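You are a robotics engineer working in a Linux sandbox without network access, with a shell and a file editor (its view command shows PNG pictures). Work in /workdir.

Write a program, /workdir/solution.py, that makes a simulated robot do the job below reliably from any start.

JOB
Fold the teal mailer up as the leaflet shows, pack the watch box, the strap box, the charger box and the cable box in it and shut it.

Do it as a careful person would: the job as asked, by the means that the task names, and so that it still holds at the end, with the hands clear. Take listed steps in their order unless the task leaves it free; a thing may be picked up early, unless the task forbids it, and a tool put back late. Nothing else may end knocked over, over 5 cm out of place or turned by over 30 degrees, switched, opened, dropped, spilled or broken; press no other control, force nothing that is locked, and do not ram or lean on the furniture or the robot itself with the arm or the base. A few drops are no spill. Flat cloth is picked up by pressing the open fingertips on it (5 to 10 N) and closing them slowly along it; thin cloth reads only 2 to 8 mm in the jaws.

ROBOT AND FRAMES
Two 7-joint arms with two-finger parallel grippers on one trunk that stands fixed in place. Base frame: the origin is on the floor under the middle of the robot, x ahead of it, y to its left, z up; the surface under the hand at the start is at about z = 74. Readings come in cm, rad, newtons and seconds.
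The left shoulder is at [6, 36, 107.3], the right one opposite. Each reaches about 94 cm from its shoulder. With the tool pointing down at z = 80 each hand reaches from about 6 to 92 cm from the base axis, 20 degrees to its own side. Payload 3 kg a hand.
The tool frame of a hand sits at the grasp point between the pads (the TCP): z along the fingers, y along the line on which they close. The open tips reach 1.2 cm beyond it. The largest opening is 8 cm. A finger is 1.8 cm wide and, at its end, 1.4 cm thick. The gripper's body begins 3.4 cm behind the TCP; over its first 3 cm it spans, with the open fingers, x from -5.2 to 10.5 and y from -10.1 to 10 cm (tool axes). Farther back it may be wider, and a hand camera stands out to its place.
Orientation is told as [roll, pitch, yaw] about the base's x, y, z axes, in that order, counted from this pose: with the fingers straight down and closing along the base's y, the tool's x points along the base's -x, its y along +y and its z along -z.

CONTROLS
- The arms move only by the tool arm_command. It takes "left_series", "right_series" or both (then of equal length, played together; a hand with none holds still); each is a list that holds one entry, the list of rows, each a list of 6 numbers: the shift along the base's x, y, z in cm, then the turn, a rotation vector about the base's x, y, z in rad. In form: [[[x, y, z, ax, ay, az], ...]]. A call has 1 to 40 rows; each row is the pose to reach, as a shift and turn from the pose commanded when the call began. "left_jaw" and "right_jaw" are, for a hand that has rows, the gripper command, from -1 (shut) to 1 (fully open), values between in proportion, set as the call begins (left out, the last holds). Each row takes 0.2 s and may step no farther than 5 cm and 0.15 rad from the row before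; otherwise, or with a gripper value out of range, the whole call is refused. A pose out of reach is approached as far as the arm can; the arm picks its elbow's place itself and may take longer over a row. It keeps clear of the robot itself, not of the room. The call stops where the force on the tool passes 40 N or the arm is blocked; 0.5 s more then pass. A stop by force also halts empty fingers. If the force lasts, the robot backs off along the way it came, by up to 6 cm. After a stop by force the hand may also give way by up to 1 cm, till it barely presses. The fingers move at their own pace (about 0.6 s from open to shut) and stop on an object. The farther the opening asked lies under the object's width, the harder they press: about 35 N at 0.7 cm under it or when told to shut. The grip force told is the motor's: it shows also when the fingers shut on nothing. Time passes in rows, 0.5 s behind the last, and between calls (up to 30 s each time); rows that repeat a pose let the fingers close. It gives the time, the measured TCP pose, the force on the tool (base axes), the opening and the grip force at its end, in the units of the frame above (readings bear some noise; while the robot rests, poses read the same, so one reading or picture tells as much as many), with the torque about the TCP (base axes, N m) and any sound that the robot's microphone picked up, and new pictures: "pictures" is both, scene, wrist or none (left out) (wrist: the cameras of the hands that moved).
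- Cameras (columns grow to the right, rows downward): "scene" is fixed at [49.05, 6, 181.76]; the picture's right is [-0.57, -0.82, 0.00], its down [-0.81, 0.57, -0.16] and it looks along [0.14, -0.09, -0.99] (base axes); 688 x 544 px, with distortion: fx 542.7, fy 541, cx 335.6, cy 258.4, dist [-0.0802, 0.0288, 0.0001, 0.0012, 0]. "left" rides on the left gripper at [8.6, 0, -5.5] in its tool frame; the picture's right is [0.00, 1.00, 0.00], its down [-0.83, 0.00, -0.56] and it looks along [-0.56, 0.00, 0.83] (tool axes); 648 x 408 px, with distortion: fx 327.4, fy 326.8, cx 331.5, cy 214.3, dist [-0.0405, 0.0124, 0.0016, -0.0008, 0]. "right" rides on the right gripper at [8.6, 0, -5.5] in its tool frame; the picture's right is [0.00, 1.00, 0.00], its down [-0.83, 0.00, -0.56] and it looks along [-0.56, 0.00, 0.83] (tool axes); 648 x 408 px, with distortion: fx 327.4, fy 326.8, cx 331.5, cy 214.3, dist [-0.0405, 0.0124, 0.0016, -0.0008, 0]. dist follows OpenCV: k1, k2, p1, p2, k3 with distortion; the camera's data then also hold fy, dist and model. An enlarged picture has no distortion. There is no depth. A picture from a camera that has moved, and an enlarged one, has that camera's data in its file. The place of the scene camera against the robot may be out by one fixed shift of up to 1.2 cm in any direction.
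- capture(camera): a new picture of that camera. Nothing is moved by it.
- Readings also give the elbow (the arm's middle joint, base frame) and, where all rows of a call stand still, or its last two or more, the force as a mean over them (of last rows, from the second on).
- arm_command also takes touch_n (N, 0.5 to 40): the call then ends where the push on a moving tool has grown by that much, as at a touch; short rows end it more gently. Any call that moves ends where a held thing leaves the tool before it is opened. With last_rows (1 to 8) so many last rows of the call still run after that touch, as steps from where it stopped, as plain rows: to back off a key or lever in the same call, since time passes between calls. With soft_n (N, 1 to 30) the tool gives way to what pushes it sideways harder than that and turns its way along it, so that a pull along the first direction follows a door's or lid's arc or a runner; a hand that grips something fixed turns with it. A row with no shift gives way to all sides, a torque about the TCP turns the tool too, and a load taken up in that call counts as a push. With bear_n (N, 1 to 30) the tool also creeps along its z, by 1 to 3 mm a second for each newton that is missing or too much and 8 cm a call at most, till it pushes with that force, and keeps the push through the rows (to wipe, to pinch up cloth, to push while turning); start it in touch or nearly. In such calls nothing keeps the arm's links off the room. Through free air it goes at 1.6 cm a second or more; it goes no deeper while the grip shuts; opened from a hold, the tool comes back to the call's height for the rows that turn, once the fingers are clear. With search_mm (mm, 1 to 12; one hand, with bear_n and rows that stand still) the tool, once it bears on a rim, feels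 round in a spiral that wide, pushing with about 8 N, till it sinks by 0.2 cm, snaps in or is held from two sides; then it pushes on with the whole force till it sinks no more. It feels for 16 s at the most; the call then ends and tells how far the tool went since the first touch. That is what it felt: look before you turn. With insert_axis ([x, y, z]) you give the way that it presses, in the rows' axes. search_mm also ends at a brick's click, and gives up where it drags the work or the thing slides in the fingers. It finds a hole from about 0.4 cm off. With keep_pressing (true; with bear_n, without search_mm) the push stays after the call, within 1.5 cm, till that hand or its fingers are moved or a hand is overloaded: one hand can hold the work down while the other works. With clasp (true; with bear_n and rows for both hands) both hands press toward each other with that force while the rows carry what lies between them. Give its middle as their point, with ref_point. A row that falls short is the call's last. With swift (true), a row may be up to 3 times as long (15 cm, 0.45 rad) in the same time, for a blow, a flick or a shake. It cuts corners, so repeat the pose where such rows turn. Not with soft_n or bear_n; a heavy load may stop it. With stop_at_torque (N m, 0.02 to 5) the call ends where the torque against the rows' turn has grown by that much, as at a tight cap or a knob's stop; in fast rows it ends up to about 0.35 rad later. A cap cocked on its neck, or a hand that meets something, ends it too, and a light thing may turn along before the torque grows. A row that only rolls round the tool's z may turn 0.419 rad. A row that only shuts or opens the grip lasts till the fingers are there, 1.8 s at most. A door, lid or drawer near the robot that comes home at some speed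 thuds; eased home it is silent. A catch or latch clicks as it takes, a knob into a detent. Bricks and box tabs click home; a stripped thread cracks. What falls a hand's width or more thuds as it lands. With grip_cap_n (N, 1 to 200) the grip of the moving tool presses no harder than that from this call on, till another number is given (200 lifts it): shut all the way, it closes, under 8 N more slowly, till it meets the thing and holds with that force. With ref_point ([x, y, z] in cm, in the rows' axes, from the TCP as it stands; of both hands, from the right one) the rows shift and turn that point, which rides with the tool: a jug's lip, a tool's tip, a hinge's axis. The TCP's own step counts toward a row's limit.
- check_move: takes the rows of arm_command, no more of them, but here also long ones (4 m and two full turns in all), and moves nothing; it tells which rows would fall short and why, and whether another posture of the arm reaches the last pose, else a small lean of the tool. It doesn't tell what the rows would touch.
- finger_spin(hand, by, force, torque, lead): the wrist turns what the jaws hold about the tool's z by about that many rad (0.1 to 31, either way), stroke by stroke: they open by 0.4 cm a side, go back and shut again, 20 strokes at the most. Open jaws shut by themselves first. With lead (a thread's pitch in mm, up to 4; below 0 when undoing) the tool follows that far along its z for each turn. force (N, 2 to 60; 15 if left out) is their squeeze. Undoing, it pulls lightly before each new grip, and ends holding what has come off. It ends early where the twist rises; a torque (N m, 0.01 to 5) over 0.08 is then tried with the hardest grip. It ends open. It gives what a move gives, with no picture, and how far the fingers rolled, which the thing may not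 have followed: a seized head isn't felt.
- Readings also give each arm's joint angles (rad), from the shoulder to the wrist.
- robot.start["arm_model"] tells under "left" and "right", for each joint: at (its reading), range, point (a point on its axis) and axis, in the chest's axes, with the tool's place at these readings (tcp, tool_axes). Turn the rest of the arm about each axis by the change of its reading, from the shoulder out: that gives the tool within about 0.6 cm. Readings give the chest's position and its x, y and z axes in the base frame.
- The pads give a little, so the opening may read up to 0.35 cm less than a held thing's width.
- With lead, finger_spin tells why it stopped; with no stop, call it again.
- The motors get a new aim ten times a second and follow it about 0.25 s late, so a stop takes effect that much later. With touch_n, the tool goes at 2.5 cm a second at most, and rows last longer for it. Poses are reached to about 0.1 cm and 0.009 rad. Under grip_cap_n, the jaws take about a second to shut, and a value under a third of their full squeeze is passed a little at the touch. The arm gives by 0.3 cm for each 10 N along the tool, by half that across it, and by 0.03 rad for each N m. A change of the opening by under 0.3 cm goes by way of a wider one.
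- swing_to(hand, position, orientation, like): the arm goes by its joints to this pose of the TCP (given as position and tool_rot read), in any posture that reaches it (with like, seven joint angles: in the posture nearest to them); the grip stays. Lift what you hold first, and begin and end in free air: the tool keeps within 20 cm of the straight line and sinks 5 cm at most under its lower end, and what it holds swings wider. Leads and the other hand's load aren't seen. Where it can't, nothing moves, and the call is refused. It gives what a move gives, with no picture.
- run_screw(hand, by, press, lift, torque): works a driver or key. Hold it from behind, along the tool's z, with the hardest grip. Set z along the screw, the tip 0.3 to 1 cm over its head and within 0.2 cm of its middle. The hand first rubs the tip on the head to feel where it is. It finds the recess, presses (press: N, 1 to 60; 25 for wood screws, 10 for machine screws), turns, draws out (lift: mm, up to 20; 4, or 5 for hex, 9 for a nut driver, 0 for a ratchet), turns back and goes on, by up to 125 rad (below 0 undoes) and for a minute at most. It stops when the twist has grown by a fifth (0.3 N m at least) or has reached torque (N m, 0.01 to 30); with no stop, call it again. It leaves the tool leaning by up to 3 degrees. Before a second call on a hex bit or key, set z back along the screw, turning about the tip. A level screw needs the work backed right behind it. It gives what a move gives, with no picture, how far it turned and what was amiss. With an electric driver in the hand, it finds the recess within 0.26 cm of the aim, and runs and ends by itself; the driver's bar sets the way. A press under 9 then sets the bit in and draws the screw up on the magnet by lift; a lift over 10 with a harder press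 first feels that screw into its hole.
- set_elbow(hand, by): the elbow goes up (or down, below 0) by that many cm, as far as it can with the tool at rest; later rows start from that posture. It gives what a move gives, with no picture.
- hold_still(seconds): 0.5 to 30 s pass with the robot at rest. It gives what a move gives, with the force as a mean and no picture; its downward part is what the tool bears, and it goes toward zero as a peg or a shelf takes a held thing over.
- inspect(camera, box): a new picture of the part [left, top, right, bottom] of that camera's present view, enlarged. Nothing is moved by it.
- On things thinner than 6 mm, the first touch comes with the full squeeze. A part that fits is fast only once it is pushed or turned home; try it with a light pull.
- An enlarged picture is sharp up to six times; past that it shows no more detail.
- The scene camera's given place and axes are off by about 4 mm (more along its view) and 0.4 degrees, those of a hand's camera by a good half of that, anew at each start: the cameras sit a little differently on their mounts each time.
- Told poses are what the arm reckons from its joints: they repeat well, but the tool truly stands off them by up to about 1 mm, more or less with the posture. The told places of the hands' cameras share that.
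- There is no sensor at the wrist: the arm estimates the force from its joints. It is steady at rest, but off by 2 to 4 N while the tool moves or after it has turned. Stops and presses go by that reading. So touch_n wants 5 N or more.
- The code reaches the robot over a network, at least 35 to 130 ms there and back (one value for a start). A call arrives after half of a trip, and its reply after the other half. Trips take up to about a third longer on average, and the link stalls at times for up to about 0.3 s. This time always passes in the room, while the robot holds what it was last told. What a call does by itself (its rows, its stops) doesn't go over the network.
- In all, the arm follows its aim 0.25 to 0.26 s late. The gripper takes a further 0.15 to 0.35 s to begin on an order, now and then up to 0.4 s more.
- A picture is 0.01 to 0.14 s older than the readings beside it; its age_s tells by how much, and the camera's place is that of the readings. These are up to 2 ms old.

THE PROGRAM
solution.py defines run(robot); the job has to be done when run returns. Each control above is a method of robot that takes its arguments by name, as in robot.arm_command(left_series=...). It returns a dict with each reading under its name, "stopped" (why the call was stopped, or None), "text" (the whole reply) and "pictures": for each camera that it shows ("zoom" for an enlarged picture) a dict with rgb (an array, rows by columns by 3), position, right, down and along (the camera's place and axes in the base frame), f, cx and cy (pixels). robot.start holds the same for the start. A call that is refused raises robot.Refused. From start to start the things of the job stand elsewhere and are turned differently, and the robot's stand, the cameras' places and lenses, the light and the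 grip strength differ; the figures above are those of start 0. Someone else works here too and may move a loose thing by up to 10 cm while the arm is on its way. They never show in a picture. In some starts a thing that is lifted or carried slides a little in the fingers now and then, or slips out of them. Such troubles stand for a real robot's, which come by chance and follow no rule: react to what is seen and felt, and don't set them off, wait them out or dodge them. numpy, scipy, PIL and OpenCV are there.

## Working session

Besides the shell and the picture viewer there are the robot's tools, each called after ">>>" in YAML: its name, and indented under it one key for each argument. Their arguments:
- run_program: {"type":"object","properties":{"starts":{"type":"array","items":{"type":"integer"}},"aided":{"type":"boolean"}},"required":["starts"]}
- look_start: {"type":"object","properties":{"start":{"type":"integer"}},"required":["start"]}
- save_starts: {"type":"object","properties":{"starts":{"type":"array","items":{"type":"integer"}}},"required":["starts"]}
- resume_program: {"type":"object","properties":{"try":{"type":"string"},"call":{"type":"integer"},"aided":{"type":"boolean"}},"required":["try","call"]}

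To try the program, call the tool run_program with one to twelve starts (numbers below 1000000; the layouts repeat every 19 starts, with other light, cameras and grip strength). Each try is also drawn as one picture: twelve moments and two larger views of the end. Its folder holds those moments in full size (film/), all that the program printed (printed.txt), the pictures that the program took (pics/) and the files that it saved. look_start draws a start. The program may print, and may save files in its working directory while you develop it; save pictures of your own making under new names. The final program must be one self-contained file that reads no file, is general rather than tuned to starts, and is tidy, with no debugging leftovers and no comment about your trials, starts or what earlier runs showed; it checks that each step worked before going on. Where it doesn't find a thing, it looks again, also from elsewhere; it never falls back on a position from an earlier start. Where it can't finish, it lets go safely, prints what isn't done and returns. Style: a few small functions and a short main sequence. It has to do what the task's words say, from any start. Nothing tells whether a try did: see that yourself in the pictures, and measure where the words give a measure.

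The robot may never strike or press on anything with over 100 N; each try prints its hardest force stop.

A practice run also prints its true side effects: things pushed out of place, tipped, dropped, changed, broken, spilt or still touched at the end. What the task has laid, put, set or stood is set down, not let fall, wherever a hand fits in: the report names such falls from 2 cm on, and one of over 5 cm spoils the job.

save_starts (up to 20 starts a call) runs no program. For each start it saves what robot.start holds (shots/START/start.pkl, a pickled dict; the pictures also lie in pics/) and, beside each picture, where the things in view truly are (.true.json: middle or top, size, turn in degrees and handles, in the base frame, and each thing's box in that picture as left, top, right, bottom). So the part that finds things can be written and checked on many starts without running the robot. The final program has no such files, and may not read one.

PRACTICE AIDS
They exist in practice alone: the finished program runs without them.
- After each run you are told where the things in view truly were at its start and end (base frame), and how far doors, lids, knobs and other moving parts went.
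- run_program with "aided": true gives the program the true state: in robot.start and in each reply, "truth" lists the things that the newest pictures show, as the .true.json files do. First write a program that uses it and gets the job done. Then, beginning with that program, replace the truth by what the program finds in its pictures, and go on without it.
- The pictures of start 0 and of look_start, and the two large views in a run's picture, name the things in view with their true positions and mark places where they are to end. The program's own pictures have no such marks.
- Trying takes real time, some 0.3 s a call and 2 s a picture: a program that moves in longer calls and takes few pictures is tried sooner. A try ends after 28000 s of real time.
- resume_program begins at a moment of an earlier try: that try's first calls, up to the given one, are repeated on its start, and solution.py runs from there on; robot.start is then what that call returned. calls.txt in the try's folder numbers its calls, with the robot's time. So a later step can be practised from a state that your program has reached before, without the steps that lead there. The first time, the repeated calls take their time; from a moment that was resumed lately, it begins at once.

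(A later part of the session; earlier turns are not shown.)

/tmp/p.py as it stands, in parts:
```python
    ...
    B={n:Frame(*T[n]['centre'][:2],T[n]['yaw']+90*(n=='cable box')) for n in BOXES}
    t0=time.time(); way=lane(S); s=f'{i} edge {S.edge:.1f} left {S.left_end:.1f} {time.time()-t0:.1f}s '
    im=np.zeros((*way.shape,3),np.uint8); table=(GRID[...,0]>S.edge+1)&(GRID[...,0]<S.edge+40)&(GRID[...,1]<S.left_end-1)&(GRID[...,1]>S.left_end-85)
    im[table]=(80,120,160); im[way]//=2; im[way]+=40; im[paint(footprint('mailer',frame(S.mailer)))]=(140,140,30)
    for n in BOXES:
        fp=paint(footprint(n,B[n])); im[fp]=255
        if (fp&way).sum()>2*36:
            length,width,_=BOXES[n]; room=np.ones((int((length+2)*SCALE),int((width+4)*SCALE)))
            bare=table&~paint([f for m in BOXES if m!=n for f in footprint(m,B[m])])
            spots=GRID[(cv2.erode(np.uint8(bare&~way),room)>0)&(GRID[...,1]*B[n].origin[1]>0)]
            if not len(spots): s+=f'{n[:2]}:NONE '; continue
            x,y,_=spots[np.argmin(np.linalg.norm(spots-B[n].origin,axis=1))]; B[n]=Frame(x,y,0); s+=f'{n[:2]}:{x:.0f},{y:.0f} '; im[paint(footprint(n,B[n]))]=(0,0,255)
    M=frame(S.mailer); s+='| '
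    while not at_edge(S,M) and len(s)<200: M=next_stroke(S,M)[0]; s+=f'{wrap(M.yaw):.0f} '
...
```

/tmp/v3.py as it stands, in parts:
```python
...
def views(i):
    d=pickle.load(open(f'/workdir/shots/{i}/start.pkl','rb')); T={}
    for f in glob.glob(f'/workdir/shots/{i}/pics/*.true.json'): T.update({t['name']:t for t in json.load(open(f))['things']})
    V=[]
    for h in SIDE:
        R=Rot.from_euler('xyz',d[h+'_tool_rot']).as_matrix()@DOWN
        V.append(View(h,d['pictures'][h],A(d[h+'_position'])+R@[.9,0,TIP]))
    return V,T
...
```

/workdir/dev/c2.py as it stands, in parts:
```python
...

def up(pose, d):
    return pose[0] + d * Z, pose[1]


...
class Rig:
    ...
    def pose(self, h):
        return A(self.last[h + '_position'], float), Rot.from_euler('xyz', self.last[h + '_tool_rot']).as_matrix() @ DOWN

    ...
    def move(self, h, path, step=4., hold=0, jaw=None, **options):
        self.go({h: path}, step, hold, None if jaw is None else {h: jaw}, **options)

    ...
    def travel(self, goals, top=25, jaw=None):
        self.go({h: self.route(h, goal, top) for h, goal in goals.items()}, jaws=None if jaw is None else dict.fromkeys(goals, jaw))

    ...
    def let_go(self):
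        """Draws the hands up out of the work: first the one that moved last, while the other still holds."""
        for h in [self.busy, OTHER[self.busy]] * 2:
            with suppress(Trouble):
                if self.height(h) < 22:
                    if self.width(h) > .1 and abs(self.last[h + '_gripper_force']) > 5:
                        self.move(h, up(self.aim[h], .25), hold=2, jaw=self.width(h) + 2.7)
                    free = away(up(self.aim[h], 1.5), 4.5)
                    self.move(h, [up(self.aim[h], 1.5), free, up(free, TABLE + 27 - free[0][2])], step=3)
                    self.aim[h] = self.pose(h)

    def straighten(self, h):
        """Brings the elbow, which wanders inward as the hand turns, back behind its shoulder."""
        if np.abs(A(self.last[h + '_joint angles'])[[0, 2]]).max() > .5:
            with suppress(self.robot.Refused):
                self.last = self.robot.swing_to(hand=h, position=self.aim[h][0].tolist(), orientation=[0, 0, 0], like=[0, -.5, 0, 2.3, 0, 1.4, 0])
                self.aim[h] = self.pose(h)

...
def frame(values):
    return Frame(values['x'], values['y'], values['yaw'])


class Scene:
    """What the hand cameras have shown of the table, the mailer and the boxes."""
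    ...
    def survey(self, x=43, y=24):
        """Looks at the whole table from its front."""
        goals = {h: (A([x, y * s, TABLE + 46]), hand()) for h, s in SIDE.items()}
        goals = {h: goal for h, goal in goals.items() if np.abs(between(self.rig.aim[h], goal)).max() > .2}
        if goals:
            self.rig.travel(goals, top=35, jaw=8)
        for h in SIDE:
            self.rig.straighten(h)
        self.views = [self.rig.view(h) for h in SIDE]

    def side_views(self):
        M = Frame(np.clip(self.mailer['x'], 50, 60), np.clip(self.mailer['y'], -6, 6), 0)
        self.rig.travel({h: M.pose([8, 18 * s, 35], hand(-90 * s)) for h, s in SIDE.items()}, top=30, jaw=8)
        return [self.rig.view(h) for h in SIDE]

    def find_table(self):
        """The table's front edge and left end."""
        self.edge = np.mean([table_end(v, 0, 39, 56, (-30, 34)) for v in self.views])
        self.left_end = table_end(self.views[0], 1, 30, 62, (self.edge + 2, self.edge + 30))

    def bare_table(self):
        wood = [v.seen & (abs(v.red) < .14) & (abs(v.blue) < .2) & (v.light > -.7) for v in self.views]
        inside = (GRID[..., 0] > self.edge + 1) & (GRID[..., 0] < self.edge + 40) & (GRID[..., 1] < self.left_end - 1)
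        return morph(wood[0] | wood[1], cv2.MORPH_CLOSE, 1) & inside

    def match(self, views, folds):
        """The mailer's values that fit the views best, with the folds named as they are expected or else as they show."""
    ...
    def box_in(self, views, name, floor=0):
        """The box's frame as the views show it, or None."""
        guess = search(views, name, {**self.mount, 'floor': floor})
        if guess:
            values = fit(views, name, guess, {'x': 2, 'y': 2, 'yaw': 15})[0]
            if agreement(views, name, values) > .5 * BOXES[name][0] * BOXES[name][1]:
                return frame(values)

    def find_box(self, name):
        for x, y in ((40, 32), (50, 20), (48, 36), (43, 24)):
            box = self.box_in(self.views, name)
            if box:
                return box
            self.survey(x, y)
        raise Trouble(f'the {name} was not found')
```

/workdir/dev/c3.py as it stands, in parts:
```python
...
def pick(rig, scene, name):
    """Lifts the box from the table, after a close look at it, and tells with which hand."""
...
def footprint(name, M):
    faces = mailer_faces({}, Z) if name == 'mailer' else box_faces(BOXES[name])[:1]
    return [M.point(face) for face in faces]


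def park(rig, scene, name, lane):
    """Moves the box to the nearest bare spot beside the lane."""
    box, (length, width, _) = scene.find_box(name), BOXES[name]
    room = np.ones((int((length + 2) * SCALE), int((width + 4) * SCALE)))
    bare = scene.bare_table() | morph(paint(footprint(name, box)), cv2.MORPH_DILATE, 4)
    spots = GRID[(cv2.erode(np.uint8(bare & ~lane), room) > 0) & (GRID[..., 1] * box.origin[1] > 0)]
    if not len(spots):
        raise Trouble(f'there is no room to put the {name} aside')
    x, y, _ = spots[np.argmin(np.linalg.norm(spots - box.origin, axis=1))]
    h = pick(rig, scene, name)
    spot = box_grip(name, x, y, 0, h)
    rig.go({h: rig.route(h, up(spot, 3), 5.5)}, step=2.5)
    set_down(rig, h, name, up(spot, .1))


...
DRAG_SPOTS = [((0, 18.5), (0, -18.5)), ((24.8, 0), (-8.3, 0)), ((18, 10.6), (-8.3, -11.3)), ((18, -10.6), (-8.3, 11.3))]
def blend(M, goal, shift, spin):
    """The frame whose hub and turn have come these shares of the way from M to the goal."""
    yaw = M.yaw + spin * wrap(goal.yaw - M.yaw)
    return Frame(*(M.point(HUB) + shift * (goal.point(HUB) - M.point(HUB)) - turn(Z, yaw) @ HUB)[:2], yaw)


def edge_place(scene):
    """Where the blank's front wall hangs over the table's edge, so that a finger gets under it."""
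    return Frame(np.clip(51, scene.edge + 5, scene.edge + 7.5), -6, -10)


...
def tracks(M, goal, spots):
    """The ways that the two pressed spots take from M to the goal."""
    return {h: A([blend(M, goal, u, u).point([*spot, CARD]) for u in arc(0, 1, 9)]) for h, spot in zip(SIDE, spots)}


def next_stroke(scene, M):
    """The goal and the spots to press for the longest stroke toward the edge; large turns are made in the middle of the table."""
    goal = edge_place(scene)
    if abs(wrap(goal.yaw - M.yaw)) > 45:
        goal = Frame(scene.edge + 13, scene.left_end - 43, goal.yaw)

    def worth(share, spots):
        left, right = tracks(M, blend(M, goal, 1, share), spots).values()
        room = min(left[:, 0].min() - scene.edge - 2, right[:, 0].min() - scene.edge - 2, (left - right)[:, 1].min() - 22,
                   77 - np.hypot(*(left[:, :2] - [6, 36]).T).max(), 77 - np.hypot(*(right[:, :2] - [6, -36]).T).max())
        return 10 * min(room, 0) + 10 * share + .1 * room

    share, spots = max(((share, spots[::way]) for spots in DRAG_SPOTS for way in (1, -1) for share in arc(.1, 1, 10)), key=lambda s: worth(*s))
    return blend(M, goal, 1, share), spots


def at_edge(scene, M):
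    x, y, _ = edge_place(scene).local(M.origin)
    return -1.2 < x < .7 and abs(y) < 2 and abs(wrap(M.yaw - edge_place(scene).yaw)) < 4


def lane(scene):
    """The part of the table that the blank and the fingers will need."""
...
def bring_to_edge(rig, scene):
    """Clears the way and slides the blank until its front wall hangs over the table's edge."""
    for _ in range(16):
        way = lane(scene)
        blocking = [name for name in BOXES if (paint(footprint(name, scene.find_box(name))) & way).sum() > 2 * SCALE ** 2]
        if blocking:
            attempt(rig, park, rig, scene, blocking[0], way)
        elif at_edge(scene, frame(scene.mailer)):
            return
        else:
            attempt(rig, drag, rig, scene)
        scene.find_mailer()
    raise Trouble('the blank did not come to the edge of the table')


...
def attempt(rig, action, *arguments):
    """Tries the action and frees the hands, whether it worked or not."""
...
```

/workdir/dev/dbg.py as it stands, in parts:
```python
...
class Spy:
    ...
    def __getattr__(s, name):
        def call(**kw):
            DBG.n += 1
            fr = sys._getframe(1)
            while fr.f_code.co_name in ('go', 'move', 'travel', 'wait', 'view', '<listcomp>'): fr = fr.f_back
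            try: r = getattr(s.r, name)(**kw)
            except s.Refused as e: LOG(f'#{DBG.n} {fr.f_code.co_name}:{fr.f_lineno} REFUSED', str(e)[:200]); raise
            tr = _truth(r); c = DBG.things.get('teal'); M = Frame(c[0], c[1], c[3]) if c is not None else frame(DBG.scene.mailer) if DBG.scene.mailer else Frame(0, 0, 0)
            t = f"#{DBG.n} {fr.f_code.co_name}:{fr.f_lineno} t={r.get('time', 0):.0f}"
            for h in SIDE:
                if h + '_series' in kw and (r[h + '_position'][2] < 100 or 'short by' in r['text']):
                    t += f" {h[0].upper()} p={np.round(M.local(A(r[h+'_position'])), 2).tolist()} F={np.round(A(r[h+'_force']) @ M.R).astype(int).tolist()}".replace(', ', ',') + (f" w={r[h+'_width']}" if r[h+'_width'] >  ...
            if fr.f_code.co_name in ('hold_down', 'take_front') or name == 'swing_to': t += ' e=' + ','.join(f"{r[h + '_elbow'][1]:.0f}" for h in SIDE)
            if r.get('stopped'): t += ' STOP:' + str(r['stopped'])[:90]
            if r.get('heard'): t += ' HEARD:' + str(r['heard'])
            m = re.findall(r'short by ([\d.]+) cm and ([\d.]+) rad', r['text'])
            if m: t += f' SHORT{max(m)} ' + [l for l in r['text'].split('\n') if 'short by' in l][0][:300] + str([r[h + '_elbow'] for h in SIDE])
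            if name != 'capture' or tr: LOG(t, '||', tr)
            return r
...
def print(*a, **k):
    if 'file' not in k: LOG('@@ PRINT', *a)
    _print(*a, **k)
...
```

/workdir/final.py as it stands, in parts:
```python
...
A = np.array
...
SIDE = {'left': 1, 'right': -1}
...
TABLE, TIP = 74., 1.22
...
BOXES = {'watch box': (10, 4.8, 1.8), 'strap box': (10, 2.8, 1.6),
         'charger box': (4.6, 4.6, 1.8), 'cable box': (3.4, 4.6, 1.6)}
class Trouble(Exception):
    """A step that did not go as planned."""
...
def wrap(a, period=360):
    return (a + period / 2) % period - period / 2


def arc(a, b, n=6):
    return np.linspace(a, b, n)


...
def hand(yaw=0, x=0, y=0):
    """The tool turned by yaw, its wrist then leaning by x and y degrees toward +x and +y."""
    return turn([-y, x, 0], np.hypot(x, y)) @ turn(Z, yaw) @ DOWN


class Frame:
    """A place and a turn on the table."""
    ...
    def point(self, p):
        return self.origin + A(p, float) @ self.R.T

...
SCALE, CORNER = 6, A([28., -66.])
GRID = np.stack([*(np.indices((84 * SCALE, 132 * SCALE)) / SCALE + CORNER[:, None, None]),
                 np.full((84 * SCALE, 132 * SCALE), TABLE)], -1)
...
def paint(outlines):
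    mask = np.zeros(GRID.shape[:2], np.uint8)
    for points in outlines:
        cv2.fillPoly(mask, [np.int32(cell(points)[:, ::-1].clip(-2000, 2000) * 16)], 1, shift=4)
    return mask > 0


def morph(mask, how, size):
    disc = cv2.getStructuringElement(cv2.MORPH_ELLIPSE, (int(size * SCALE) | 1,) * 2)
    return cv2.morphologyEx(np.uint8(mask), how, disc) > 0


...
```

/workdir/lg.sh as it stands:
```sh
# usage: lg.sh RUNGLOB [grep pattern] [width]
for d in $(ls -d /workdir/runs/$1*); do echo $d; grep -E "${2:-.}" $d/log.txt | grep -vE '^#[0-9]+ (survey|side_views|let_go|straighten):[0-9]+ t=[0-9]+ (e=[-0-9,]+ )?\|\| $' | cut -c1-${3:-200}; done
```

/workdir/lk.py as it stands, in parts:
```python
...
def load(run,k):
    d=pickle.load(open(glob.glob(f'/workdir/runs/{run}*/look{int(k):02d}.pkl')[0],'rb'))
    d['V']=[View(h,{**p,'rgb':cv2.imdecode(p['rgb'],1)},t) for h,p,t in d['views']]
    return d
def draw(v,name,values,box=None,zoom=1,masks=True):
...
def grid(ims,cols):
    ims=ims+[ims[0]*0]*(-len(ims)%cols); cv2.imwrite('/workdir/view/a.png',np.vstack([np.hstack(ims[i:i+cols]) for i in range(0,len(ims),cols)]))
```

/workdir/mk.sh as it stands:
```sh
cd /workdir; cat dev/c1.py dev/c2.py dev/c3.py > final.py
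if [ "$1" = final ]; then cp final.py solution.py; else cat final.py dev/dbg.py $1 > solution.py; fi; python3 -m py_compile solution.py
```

View /workdir/view/b.png

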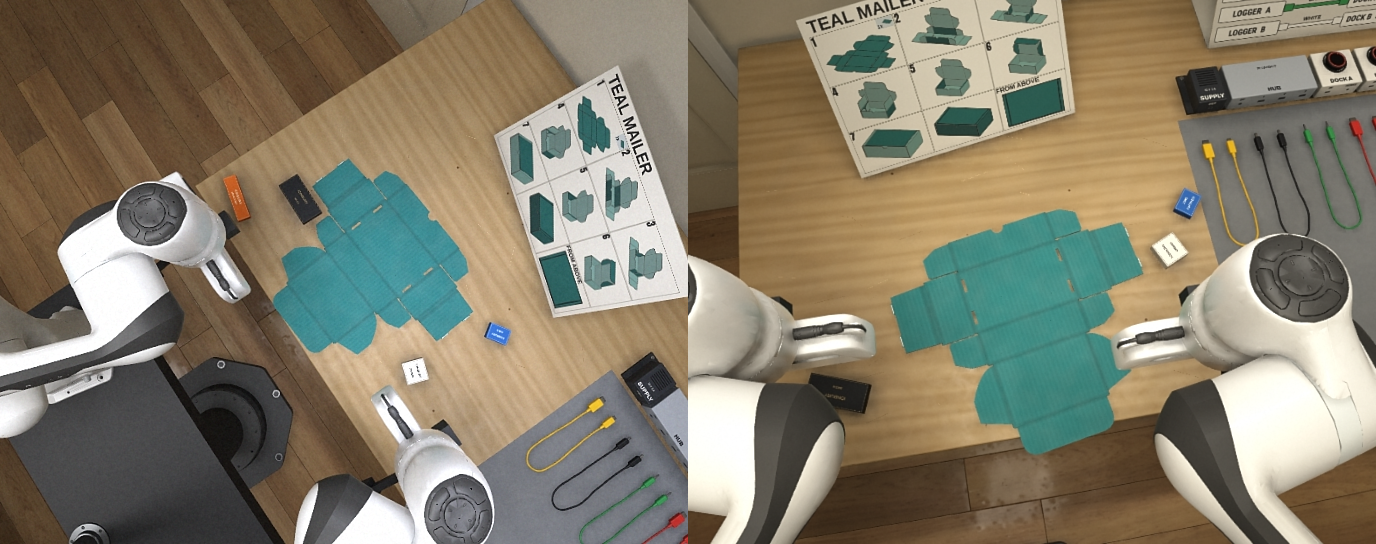

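```bash
cd /workdir; python3 - <<'E'
import re
p='dev/c3.py'; s=open(p).read()
old=s[s.index("def park(rig"):s.index("    h = pick(rig, scene, name)\n    spot")]
new='''def parking_spot(boxes, name, free):
    """The nearest place for the box, on its side of the table, that is free and leaves the fingers room beside the other boxes."""
    others = morph(paint([footprint(n, box)[0] for n, box in boxes.items() if n != name]), cv2.MORPH_DILATE, 6)
    room, here = np.ones(np.int32((A(BOXES[name][:2]) + 1.5) * SCALE)), boxes[name].origin
    spots = GRID[(cv2.erode(np.uint8(free & ~others), room) > 0) & (GRID[..., 1] * here[1] > 0)]
    if not len(spots):
        raise Trouble(f'there is no room to put the {name} aside')
    return spots[np.argmin(np.linalg.norm(spots - here, axis=1))]


def park(rig, scene, name, x, y):
'''
s=s.replace(old,new)
old=s[s.index("def next_stroke"):s.index("def at_edge")]
new='''def next_stroke(scene, M):
    """The goal and the spots to press for the longest stroke toward the edge; large turns are made in the middle of the table."""
    end = edge_place(scene)
    spin, middle = abs(wrap(end.yaw - M.yaw)), Frame(scene.edge + 13, scene.left_end - 43, end.yaw)
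    goals = [(end, 12)] * int(spin < 45) + [(blend(M, middle, 1, share), 10 * share) for share in arc(.1, 1, 10) if spin > 10]

    def worth(goal, gain, spots):
        left, right = tracks(M, goal, spots).values()
        room = min(left[:, 0].min() - scene.edge - 1.5, right[:, 0].min() - scene.edge - 1.5, (left - right)[:, 1].min() - 22,
                   77 - np.hypot(*(left[:, :2] - [6, 36]).T).max(), 77 - np.hypot(*(right[:, :2] - [6, -36]).T).max())
        return 10 * min(room, 0) + gain + .1 * room

    goal, _, spots = max(((*g, spots[::way]) for g in goals for spots in DRAG_SPOTS for way in (1, -1)), key=lambda s: worth(*s))
    return goal, spots


'''
s=s.replace(old,new)
s=s.replace('''        way = lane(scene)
        blocking = [name for name in BOXES if (paint(footprint(name, scene.find_box(name))) & way).sum() > 2 * SCALE ** 2]
        if blocking:
            attempt(rig, park, rig, scene, blocking[0], way)
''','''        way, boxes = lane(scene), {name: scene.find_box(name) for name in BOXES}
        blocking = [name for name in BOXES if (paint(footprint(name, boxes[name])) & way).sum() > 2 * SCALE ** 2]
        if blocking:
            name = blocking[0]
            bare = scene.bare_table() | morph(paint(footprint(name, boxes[name])), cv2.MORPH_DILATE, 4)
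            attempt(rig, park, rig, scene, name, *parking_spot(boxes, name, bare & ~way)[:2])
''')
open(p,'w').write(s)
p='dev/c2.py'; s=open(p).read()
s=s.replace('''    def straighten(self, h):''','''    def retire(self, goals, top):
        """Takes the open hands to places in free air, in another go if they do not get there."""
        for _ in range(3):
            with suppress(Trouble):
                return self.travel(goals, top, jaw=8)
            self.let_go()

    def straighten(self, h):''')
s=s.replace("self.rig.travel(goals, top=35, jaw=8)","self.rig.retire(goals, top=35)")
s=s.replace("self.rig.travel({h: M.pose([8, 18 * s, 35], hand(-90 * s)) for h, s in SIDE.items()}, top=30, jaw=8)","self.rig.retire({h: M.pose([8, 18 * s, 35], hand(-90 * s)) for h, s in SIDE.items()}, top=30)")
open(p,'w').write(s)
p='dev/dbg.py'; s=open(p).read()
s=s.replace("('go', 'move', 'travel', 'wait', 'view', '<listcomp>')","('go', 'move', 'travel', 'retire', 'wait', 'view', '<listcomp>')")
open(p,'w').write(s)
p='/tmp/p.py'; s=open(p).read()
old=s[s.index("            length,width,_=BOXES"):s.index("B[n]=Frame(x,y,0)")]
s=s.replace(old,'''            try: x,y,_=parking_spot(B,n,table&~way)
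            except Trouble: s+=f'{n[:2]}:NONE '; continue
            ''')
s=s.replace("    M=frame(S.mailer); s+='| '","""    for n in BOXES:
        for BB,tag in ((B0,'0'),(B,'1')):
            b=BB[n]; w=BOXES[n][1]/2; G=Frame(*b.values[:2],wrap(b.yaw,90) if n=='charger box' else b.yaw)
            f=paint([G.point([(-.9,k*w,0),(.9,k*w,0),(.9,k*(w+2.8),0),(-.9,k*(w+2.8),0)]) for k in (1,-1)])
            if (f&paint([footprint(m,BB[m])[0] for m in BOXES if m!=n])).any(): s+=f'FINGER{tag}:{n[:2]} '
    M=frame(S.mailer); s+='| '""").replace("    t0=time.time()","    B0=dict(B); t0=time.time()")
open(p,'w').write(s)
E
sh mk.sh; python3 /tmp/p.py; sh lg.sh 056 'SHORT|PRINT' 260 | head -40
```

```text
0 edge 44.3 left 46.8 0.0s ca:57,-33 | -10 
1 edge 44.0 left 37.2 0.2s wa:53,28 ch:64,-42 ca:48,-36 | -127 -45 -10 -10 
2 edge 44.7 left 47.7 0.1s ca:68,-28 | 42 -10 -10 
3 edge 49.5 left 42.0 0.2s wa:58,28 | -154 -96 -53 -10 -10 
4 edge 44.3 left 47.2 0.2s wa:62,33 st:76,30 ch:52,-34 | 90 10 -10 
5 edge 43.5 left 46.2 0.1s wa:63,33 st:77,31 ch:75,-26 | -10 -10 
6 edge 44.2 left 43.7 0.1s | -10 
7 edge 44.7 left 43.3 0.0s ca:62,-31 | -10 
8 edge 43.7 left 47.3 0.0s ch:61,-31 ca:77,-24 | -10 
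9 edge 43.7 left 46.8 0.2s ch:81,-32 | -145 -91 -10 -10 
10 edge 43.5 left 47.3 0.0s ch:51,-34 | -10 
11 edge 43.2 left 42.5 0.1s wa:50,28 st:77,23 | -10 
12 edge 44.8 left 48.0 0.1s ch:79,-24 | -10 
13 edge 43.7 left 42.2 0.0s | -10 
14 edge 44.8 left 47.7 0.0s ch:61,-31 | -10 
15 edge 43.8 left 51.7 0.1s ch:67,-28 ca:80,-24 | -10 
16 edge 44.2 left 43.0 0.0s wa:62,28 | -10 
17 edge 43.2 left 52.0 0.1s wa:62,44 ch:65,-28 ca:80,-24 | -93 -10 -10 
18 edge 43.8 left 46.7 0.0s ca:77,-24 | -10 
/workdir/runs/056_start10
@@ PRINT fold_back: a move was stopped (stopped in row 19 (left hand): the force on the tool passed its limit at 40 N (the readings are from after the stop); the commanded pose is now the measured one)
@@ PRINT fold_back: a move was stopped (stopped in row 22 (left hand): the force on the tool passed its limit at 40 N (the readings are from after the stop); the commanded pose is now the measured one)
@@ PRINT Stopped, as fold_back did not work. Not done: folding the mailer, packing the strap box, packing the cable box, packing the charger box, packing the watch box, shutting the mailer.
/workdir/runs/056_start13
@@ PRINT fold_back: a move was stopped (stopped in row 2 (right hand): the force on the tool passed its limit at 44 N (the readings are from after the stop); the commanded pose is now the measured one)
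@@ PRINT fold_back: a move was stopped (stopped in row 20 (left hand): the force on the tool passed its limit at 40 N (the readings are from after the stop); the commanded pose is now the measured one)
#101 fold_back:725 t=262 R p=[18.85,-4.7,10.0] F=[0,0,2] SHORT('1.2', '0.0') right hand out of reach, approached as far as the arm can: row 22 (row 22: the arm is stretched; short by 1.2 cm and 0.0 rad)[[33.22, 35.7, 125.39], [36.6, -24.7, 106.79]] || teal=(63
@@ PRINT fold_back: a place was out of reach
#102 let_go:388 t=264 R p=[18.4,-5.04,23.03] F=[1,0,1] SHORT('2.3', '0.0') right hand out of reach, approached as far as the arm can: row 7 (row 7: the arm is stretched; short by 2.3 cm and 0.0 rad)[[33.22, 35.7, 125.39], [36.39, -24.71, 111.39]] || lid=41 
#104 side_views:428 t=269 L p=[-0.03,18.38,27.83] F=[0,1,2] w=7.95 R p=[18.4,-5.07,24.0] F=[1,0,2] w=8.0 SHORT('1.9', '0.0') right hand out of reach, approached as far as the arm can: row 2 (row 2: the arm is stretched; short by 1.9 cm and 0.0 rad)[[20.49, 35.
@@ PRINT Stopped, as a place was out of reach. Not done: folding the mailer, packing the strap box, packing the cable box, packing the charger box, packing the watch box, shutting the mailer.
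/workdir/runs/056_start17
@@ PRINT park: there is no room to put the watch box aside
@@ PRINT park: there is no room to put the watch box aside
@@ PRINT park: there is no room to put the watch box aside
@@ PRINT park: there is no room to put the watch box aside
@@ PRINT park: there is no room to put the watch box aside
@@ PRINT park: there is no room to put the watch box aside
@@ PRINT park: there is no room to put the watch box aside
@@ PRINT park: there is no room to put the watch box aside
@@ PRINT park: there is no room to put the watch box aside
@@ PRINT park: there is no room to put the watch box aside
@@ PRINT park: there is no room to put the watch box aside
@@ PRINT park: there is no room to put the watch box aside
@@ PRINT park: there is no room to put the watch box aside
@@ PRINT park: there is no room to put the watch box aside
@@ PRINT park: there is no room to put the watch box aside
@@ PRINT park: there is no room to put the watch box aside
@@ PRINT park: there is no room to put the watch box aside
@@ PRINT park: there is no room to put the watch box aside
@@ PRINT park: there is no room to put the watch box aside
@@ PRINT park: there is no room to put the watch box aside
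@@ PRINT Stopped, as the blank did not come to the edge of the table. Not done: folding the mailer, packing the strap box, packing the cable box, packing the charger box, packing the watch box, shutting the mailer.
```

```bash
cd /workdir; python3 - <<'E'
p='dev/c2.py'; s=open(p).read()
s=s.replace('''                    self.move(h, [up(self.aim[h], 1.5), free, up(free, TABLE + 27 - free[0][2])], step=3)
''','''                    out = free[0][:2] - shoulder(h)
                    high = np.r_[shoulder(h) + out * min(1, 74 / np.linalg.norm(out)), TABLE + 27]
                    self.move(h, [up(self.aim[h], 1.5), free, (high, free[1])], step=3)
''')
s=s.replace('''def up(pose, d):''','''def shoulder(h):
    return A([6, 36 * SIDE[h]])


def up(pose, d):''')
open(p,'w').write(s)
p='dev/c3.py'; s=open(p).read()
s=s.replace("77 - np.hypot(*(left[:, :2] - [6, 36]).T).max(), 77 - np.hypot(*(right[:, :2] - [6, -36]).T).max())","77 - np.hypot(*(left[:, :2] - shoulder('left')).T).max(), 77 - np.hypot(*(right[:, :2] - shoulder('right')).T).max())")
open(p,'w').write(s)
E
sh mk.sh; head -12 runs/056_start17/log.txt | cut -c1-200; python3 - <<'E'
from lk import *
d=load('056_start17',1); S=Scene(None); S.views=d['V']; v,m=S.match(S.views,{}); S.mailer=v; S.mount={k:v[k] for k in S.mount}; S.find_table()
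way=lane(S); boxes={n:S.box_in(S.views,n) for n in BOXES}; bare=S.bare_table()
im=np.zeros((*way.shape,3),np.uint8); im[bare]=(80,120,160); im[way]//=2; im[way]+=40
for n in BOXES:
    im[paint(footprint(n,boxes[n]))]=255
    try: print(n,parking_spot(boxes,n,(bare|morph(paint(footprint(n,boxes[n])),cv2.MORPH_DILATE,4))&~way))
    except Trouble as e: print(e)
grid([np.ascontiguousarray(im[::-1,::-1]),draw(S.views[0],'watch box',None)],2)
E
```

```text
start teal=(72.0,16.3,z0.1,-176) watch=(61.5,36.1,z0.9,-91) strap=(50.3,44.1,z0.8,-104) charger=(61.1,-7.8,z0.9,-109) cable=(80.1,-11.4,z0.8,-147) 
#1 survey:421 t=3 || 
@@ look1 #3 (72.2,16.2,-175.8) err=(0.21,-0.05,0.2)  miss=0.00 1.3s
@@ table edge=43.8 left=51.7
@@ box watch box (61.7,36.1,88.5) err=(0.21,0.04,-0.5)
@@ box strap box (50.6,44.2,75.9) err=(0.27,0.07,-0.1)
@@ box charger box (61.2,-7.9,69.6) err=(0.08,-0.07,-1.4)
@@ box cable box (80.6,-11.6,35.2) err=(0.49,-0.20,2.2)
@@ box watch box (61.7,36.1,88.5) err=(0.21,0.04,-0.5)
@@ PRINT park: there is no room to put the watch box aside
@@ look2 #5 (72.3,16.3,-175.7) err=(0.30,0.00,0.3)  miss=0.00 0.8s
@@ PRINT park: there is no room to put the watch box aside
watch box [61.66666667 43.5        74.        ]
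strap box [50.5        44.16666667 74.        ]
charger box [ 65.16666667 -28.33333333  74.        ]
cable box [ 80.66666667 -24.          74.        ]
```

View /workdir/view/a.png

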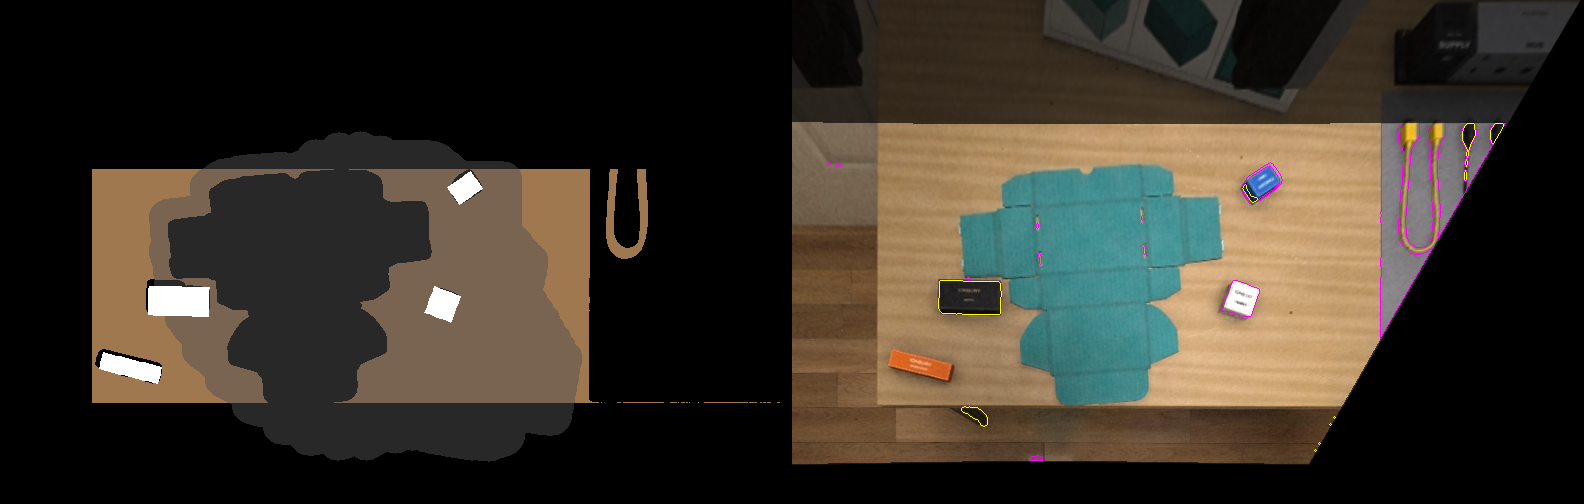

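>>> run_program:
  starts: [13,10,17,3]
  aided: true

```text
start 13: the program ran to its end; ended at 950 s after 378 calls; force stops 0; side effects: none; picture: runs/057_start13/film.png
truly, at the start (base frame, cm): teal mailer middle [60.5, -2.0, 74.1], turned -90.0 degrees; watch box middle [64.2, 32.9, 74.9], turned 147.0 degrees; teal mailer inside top [60.9, -2.0, 74.3], turned -90.0 degrees; strap box middle [76.7, 32.1, 74.8], turned 120.0 degrees; charger box middle [56.8, -39.5, 74.9], turned 136.0 degrees; cable box middle [77.9, -34.1, 74.8], turned -60.0 degrees; teal mailer left front ear middle [52.1, 9.5, 74.1], turned to -0.0 degrees (shut 90.0, open 0.0); teal mailer left inner wall middle [60.5, 16.7, 74.1], turned to 0.0 degrees (shut 90.0, open 0.0); teal mailer left wall top middle [60.5, 13.5, 74.1], turned to 0.0 degrees (shut 90.0, open 0.0); teal mailer left outer wall middle [60.5, 10.3, 74.1], turned to -0.0 degrees (shut 90.0, open 0.0); teal mailer right inner wall middle [60.5, -20.6, 74.1], turned to 0.0 degrees (shut 90.0, open 0.0); teal mailer right wall top middle [60.5, -17.5, 74.1], turned to 0.0 degrees (shut 90.0, open 0.0); teal mailer right front ear middle [52.1, -13.5, 74.1], turned to -0.0 degrees (shut 90.0, open 0.0); teal mailer right outer wall middle [60.5, -14.2, 74.1], turned to -0.0 degrees (shut 90.0, open 0.0); teal mailer front wall middle [52.0, -2.0, 74.1], turned to 0.0 degrees (shut 90.0, open 0.0); teal mailer left back ear middle [68.9, 9.5, 74.1], turned to 0.0 degrees (shut 90.0, open 0.0)
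truly, at the end (base frame, cm): teal mailer middle [57.5, -0.2, 74.1], turned -92.0 degrees; watch box middle [58.5, -0.4, 77.0], turned 89.0 degrees; strap box middle [55.7, 0.0, 75.1], turned 88.0 degrees; teal mailer tuck flap middle [51.8, 0.0, 86.1], turned to 49.8 degrees (shut 90.0, open 0.0); teal mailer right lid wing middle [57.0, -8.1, 81.7], turned to 95.3 degrees (shut 90.0, open 0.0); teal mailer left lid wing middle [57.6, 7.8, 81.7], turned to 97.5 degrees (shut 90.0, open 0.0); teal mailer right wall top middle [57.2, -9.2, 80.0], turned to 89.1 degrees (shut 90.0, open 0.0)
truly, parts that move: teal mailer left front ear turns from 90 (shut) to 0 (open) degrees: -0 at the start, -6.5 to 146.7 on the way, 89.5 at the end; teal mailer left inner wall turns from 90 (shut) to 0 (open) degrees: 0 at the start, 0 to 116 on the way, 92.2 at the end; teal mailer left wall top turns from 90 (shut) to 0 (open) degrees: 0 at the start, -0.4 to 88.5 on the way, 87 at the end; teal mailer left outer wall turns from 90 (shut) to 0 (open) degrees: -0 at the start, -1.3 to 90.5 on the way, 89.5 at the end; teal mailer right inner wall turns from 90 (shut) to 0 (open) degrees: 0 at the start, 0 to 103.7 on the way, 90.1 at the end; teal mailer right wall top turns from 90 (shut) to 0 (open) degrees: 0 at the start, -0.1 to 91.1 on the way, 89.1 at the end; teal mailer right front ear turns from 90 (shut) to 0 (open) degrees: -0 at the start, -6.5 to 148.2 on the way, 89.5 at the end; teal mailer right outer wall turns from 90 (shut) to 0 (open) degrees: -0 at the start, -0 to 90.5 on the way, 89.5 at the end
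Stopped, as shut_lid did not work. Not done: shutting the mailer.

start 10: the program ran to its end; ended at 882 s after 368 calls; force stops 1, the hardest at 40 N; side effects: none; picture: runs/057_start10/film.png
truly, at the start (base frame, cm): teal mailer middle [60.7, 5.1, 74.1], turned -95.0 degrees; watch box middle [78.6, 26.4, 74.9], turned 131.0 degrees; teal mailer inside top [61.1, 5.1, 74.3], turned -95.0 degrees; strap box middle [53.7, 38.2, 74.8], turned -109.0 degrees; charger box middle [50.7, -26.6, 74.9], turned 164.0 degrees; cable box middle [63.8, -27.5, 74.8], turned -93.0 degrees; teal mailer left front ear middle [53.4, 17.3, 74.1], turned to -0.0 degrees (shut 90.0, open 0.0); teal mailer left inner wall middle [62.4, 23.7, 74.1], turned to 0.0 degrees (shut 90.0, open 0.0); teal mailer left wall top middle [62.1, 20.5, 74.1], turned to 0.0 degrees (shut 90.0, open 0.0); teal mailer left outer wall middle [61.8, 17.3, 74.1], turned to -0.0 degrees (shut 90.0, open 0.0); teal mailer right inner wall middle [58.9, -13.5, 74.1], turned to 0.0 degrees (shut 90.0, open 0.0); teal mailer right wall top middle [59.2, -10.3, 74.1], turned to 0.0 degrees (shut 90.0, open 0.0); teal mailer right outer wall middle [59.5, -7.1, 74.1], turned to -0.0 degrees (shut 90.0, open 0.0); teal mailer right front ear middle [51.2, -5.5, 74.1], turned to -0.0 degrees (shut 90.0, open 0.0); teal mailer front wall middle [52.2, 5.9, 74.1], turned to 0.0 degrees (shut 90.0, open 0.0); teal mailer left back ear middle [70.1, 15.8, 74.1], turned to 0.0 degrees (shut 90.0, open 0.0)
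truly, at the end (base frame, cm): 
truly, parts that move: teal mailer left front ear turns from 90 (shut) to 0 (open) degrees: -0 at the start, -7.3 to 145.8 on the way, 89.5 at the end; teal mailer left inner wall turns from 90 (shut) to 0 (open) degrees: 0 at the start, 0 to 113.1 on the way, 92.1 at the end; teal mailer left wall top turns from 90 (shut) to 0 (open) degrees: 0 at the start, -0.5 to 88.7 on the way, 87.2 at the end; teal mailer left outer wall turns from 90 (shut) to 0 (open) degrees: -0 at the start, -0.8 to 90.5 on the way, 89.5 at the end; teal mailer right inner wall turns from 90 (shut) to 0 (open) degrees: 0 at the start, 0 to 109.5 on the way, 90.5 at the end; teal mailer right wall top turns from 90 (shut) to 0 (open) degrees: 0 at the start, -0.1 to 91.3 on the way, 88.7 at the end; teal mailer right outer wall turns from 90 (shut) to 0 (open) degrees: -0 at the start, -0 to 90.4 on the way, 89.5 at the end; teal mailer right front ear turns from 90 (shut) to 0 (open) degrees: -0 at the start, -7.3 to 146.1 on the way, 89.5 at the end
fold_back: a move was stopped (stopped in row 2 (left hand): the force on the tool passed its limit at 40 N (the readings are from after the stop); the commanded pose is now the measured one)

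start 17: the program ran to its end; ended at 989 s after 397 calls; force stops 0; side effects: none; picture: runs/057_start17/film.png
truly, at the start (base frame, cm): teal mailer middle [72.0, 16.3, 74.1], turned 94.0 degrees; watch box middle [61.5, 36.1, 74.9], turned -91.0 degrees; teal mailer inside top [71.6, 16.2, 74.3], turned 94.0 degrees; strap box middle [50.3, 44.1, 74.8], turned -104.0 degrees; charger box middle [61.1, -7.8, 74.9], turned -109.0 degrees; cable box middle [80.1, -11.4, 74.8], turned 123.0 degrees; teal mailer right lid wing middle [54.2, 25.3, 74.1], turned to 0.0 degrees (shut 90.0, open 0.0); teal mailer tuck flap middle [47.1, 14.4, 74.1], turned to -0.0 degrees (shut 90.0, open 0.0); teal mailer left lid wing middle [55.8, 4.7, 74.1], turned to 0.0 degrees (shut 90.0, open 0.0); teal mailer right back ear middle [62.7, 27.1, 74.1], turned to 0.0 degrees (shut 90.0, open 0.0); teal mailer lid middle [55.1, 15.0, 74.1], turned to -0.0 degrees (shut 90.0, open 0.0); teal mailer left back ear middle [64.4, 4.2, 74.1], turned to 0.0 degrees (shut 90.0, open 0.0); teal mailer left inner wall middle [73.4, -2.3, 74.1], turned to 0.0 degrees (shut 90.0, open 0.0); teal mailer back wall middle [63.4, 15.6, 74.1], turned to -0.0 degrees (shut 90.0, open 0.0); teal mailer left wall top middle [73.1, 0.8, 74.1], turned to 0.0 degrees (shut 90.0, open 0.0); teal mailer left outer wall middle [72.9, 4.1, 74.1], turned to -0.0 degrees (shut 90.0, open 0.0)
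truly, at the end (base frame, cm): teal mailer middle [59.8, -54.5, 74.1], turned -79.0 degrees; watch box middle [61.9, 43.5, 74.9], turned 0.0 degrees; teal mailer inside top [60.2, -54.4, 74.3], turned -79.0 degrees; strap box middle [55.9, -18.4, 74.8], turned -71.0 degrees; charger box middle [67.2, -35.0, 74.9], turned -28.0 degrees; cable box middle [80.7, -23.9, 74.8], turned 90.0 degrees; teal mailer left lid wing middle [68.3, -44.7, 84.4], turned to 97.0 degrees (shut 90.0, open 0.0)
truly, parts that move: teal mailer right lid wing turns from 90 (shut) to 0 (open) degrees: 0 at the start, 0 to 166.2 on the way, 94.2 at the end; teal mailer tuck flap turns from 90 (shut) to 0 (open) degrees: -0 at the start, -0 to 102.6 on the way, 58.8 at the end; teal mailer left lid wing turns from 90 (shut) to 0 (open) degrees: 0 at the start, -0.1 to 165.4 on the way, 97 at the end; teal mailer right back ear turns from 90 (shut) to 0 (open) degrees: 0 at the start, -22.1 to 127.2 on the way, 89.4 at the end; teal mailer lid turns from 90 (shut) to 0 (open) degrees: -0 at the start, -96.4 to 11.2 on the way, -55.6 at the end; teal mailer left back ear turns from 90 (shut) to 0 (open) degrees: 0 at the start, -22.1 to 125.3 on the way, 89.4 at the end; teal mailer left inner wall turns from 90 (shut) to 0 (open) degrees: 0 at the start, 0 to 114.9 on the way, 93 at the end; teal mailer back wall turns from 90 (shut) to 0 (open) degrees: -0 at the start, -0 to 145.9 on the way, 84 at the end
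park: the cable box was not gripped
Stopped, as the mailer was not found. Not done: packing the strap box, packing the cable box, packing the charger box, packing the watch box, shutting the mailer.

start 3: the program ran to its end; ended at 971 s after 394 calls; force stops 0; side effects: none; picture: runs/057_start3/film.png
truly, at the start (base frame, cm): teal mailer middle [74.1, -6.5, 74.1], turned 100.0 degrees; watch box middle [60.7, 25.6, 74.9], turned 70.0 degrees; teal mailer inside top [73.7, -6.6, 74.3], turned 100.0 degrees; strap box middle [70.0, 31.3, 74.8], turned -112.0 degrees; charger box middle [75.8, -33.7, 74.9], turned 24.0 degrees; cable box middle [84.1, -39.1, 74.8], turned 142.0 degrees; teal mailer left lid wing middle [59.0, -19.5, 74.1], turned to 0.0 degrees (shut 90.0, open 0.0); teal mailer left back ear middle [67.7, -19.2, 74.1], turned to 0.0 degrees (shut 90.0, open 0.0); teal mailer tuck flap middle [49.5, -10.6, 74.1], turned to -0.0 degrees (shut 90.0, open 0.0); teal mailer lid middle [57.4, -9.3, 74.1], turned to -0.0 degrees (shut 90.0, open 0.0); teal mailer right inner wall middle [71.0, 11.9, 74.1], turned to 0.0 degrees (shut 90.0, open 0.0); teal mailer back wall middle [65.7, -7.9, 74.1], turned to -0.0 degrees (shut 90.0, open 0.0); teal mailer right wall top middle [71.6, 8.8, 74.1], turned to 0.0 degrees (shut 90.0, open 0.0); teal mailer right back ear middle [63.9, 3.4, 74.1], turned to 0.0 degrees (shut 90.0, open 0.0); teal mailer left wall top middle [76.7, -21.8, 74.1], turned to 0.0 degrees (shut 90.0, open 0.0); teal mailer left outer wall middle [76.2, -18.6, 74.1], turned to -0.0 degrees (shut 90.0, open 0.0)
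truly, at the end (base frame, cm): 
truly, parts that move: teal mailer left lid wing turns from 90 (shut) to 0 (open) degrees: 0 at the start, 0 to 165.9 on the way, 97.6 at the end; teal mailer left back ear turns from 90 (shut) to 0 (open) degrees: 0 at the start, -20.5 to 125 on the way, 89.5 at the end; teal mailer tuck flap turns from 90 (shut) to 0 (open) degrees: -0 at the start, -0 to 110.2 on the way, 86.9 at the end; teal mailer lid turns from 90 (shut) to 0 (open) degrees: -0 at the start, -96.5 to 92.6 on the way, 92.5 at the end; teal mailer right inner wall turns from 90 (shut) to 0 (open) degrees: 0 at the start, 0 to 98.8 on the way, 89.6 at the end; teal mailer back wall turns from 90 (shut) to 0 (open) degrees: -0 at the start, -0.1 to 145.3 on the way, 89.9 at the end; teal mailer right wall top turns from 90 (shut) to 0 (open) degrees: 0 at the start, -0.1 to 91.3 on the way, 89.7 at the end; teal mailer right back ear turns from 90 (shut) to 0 (open) degrees: 0 at the start, -20.5 to 124 on the way, 89.5 at the end
```

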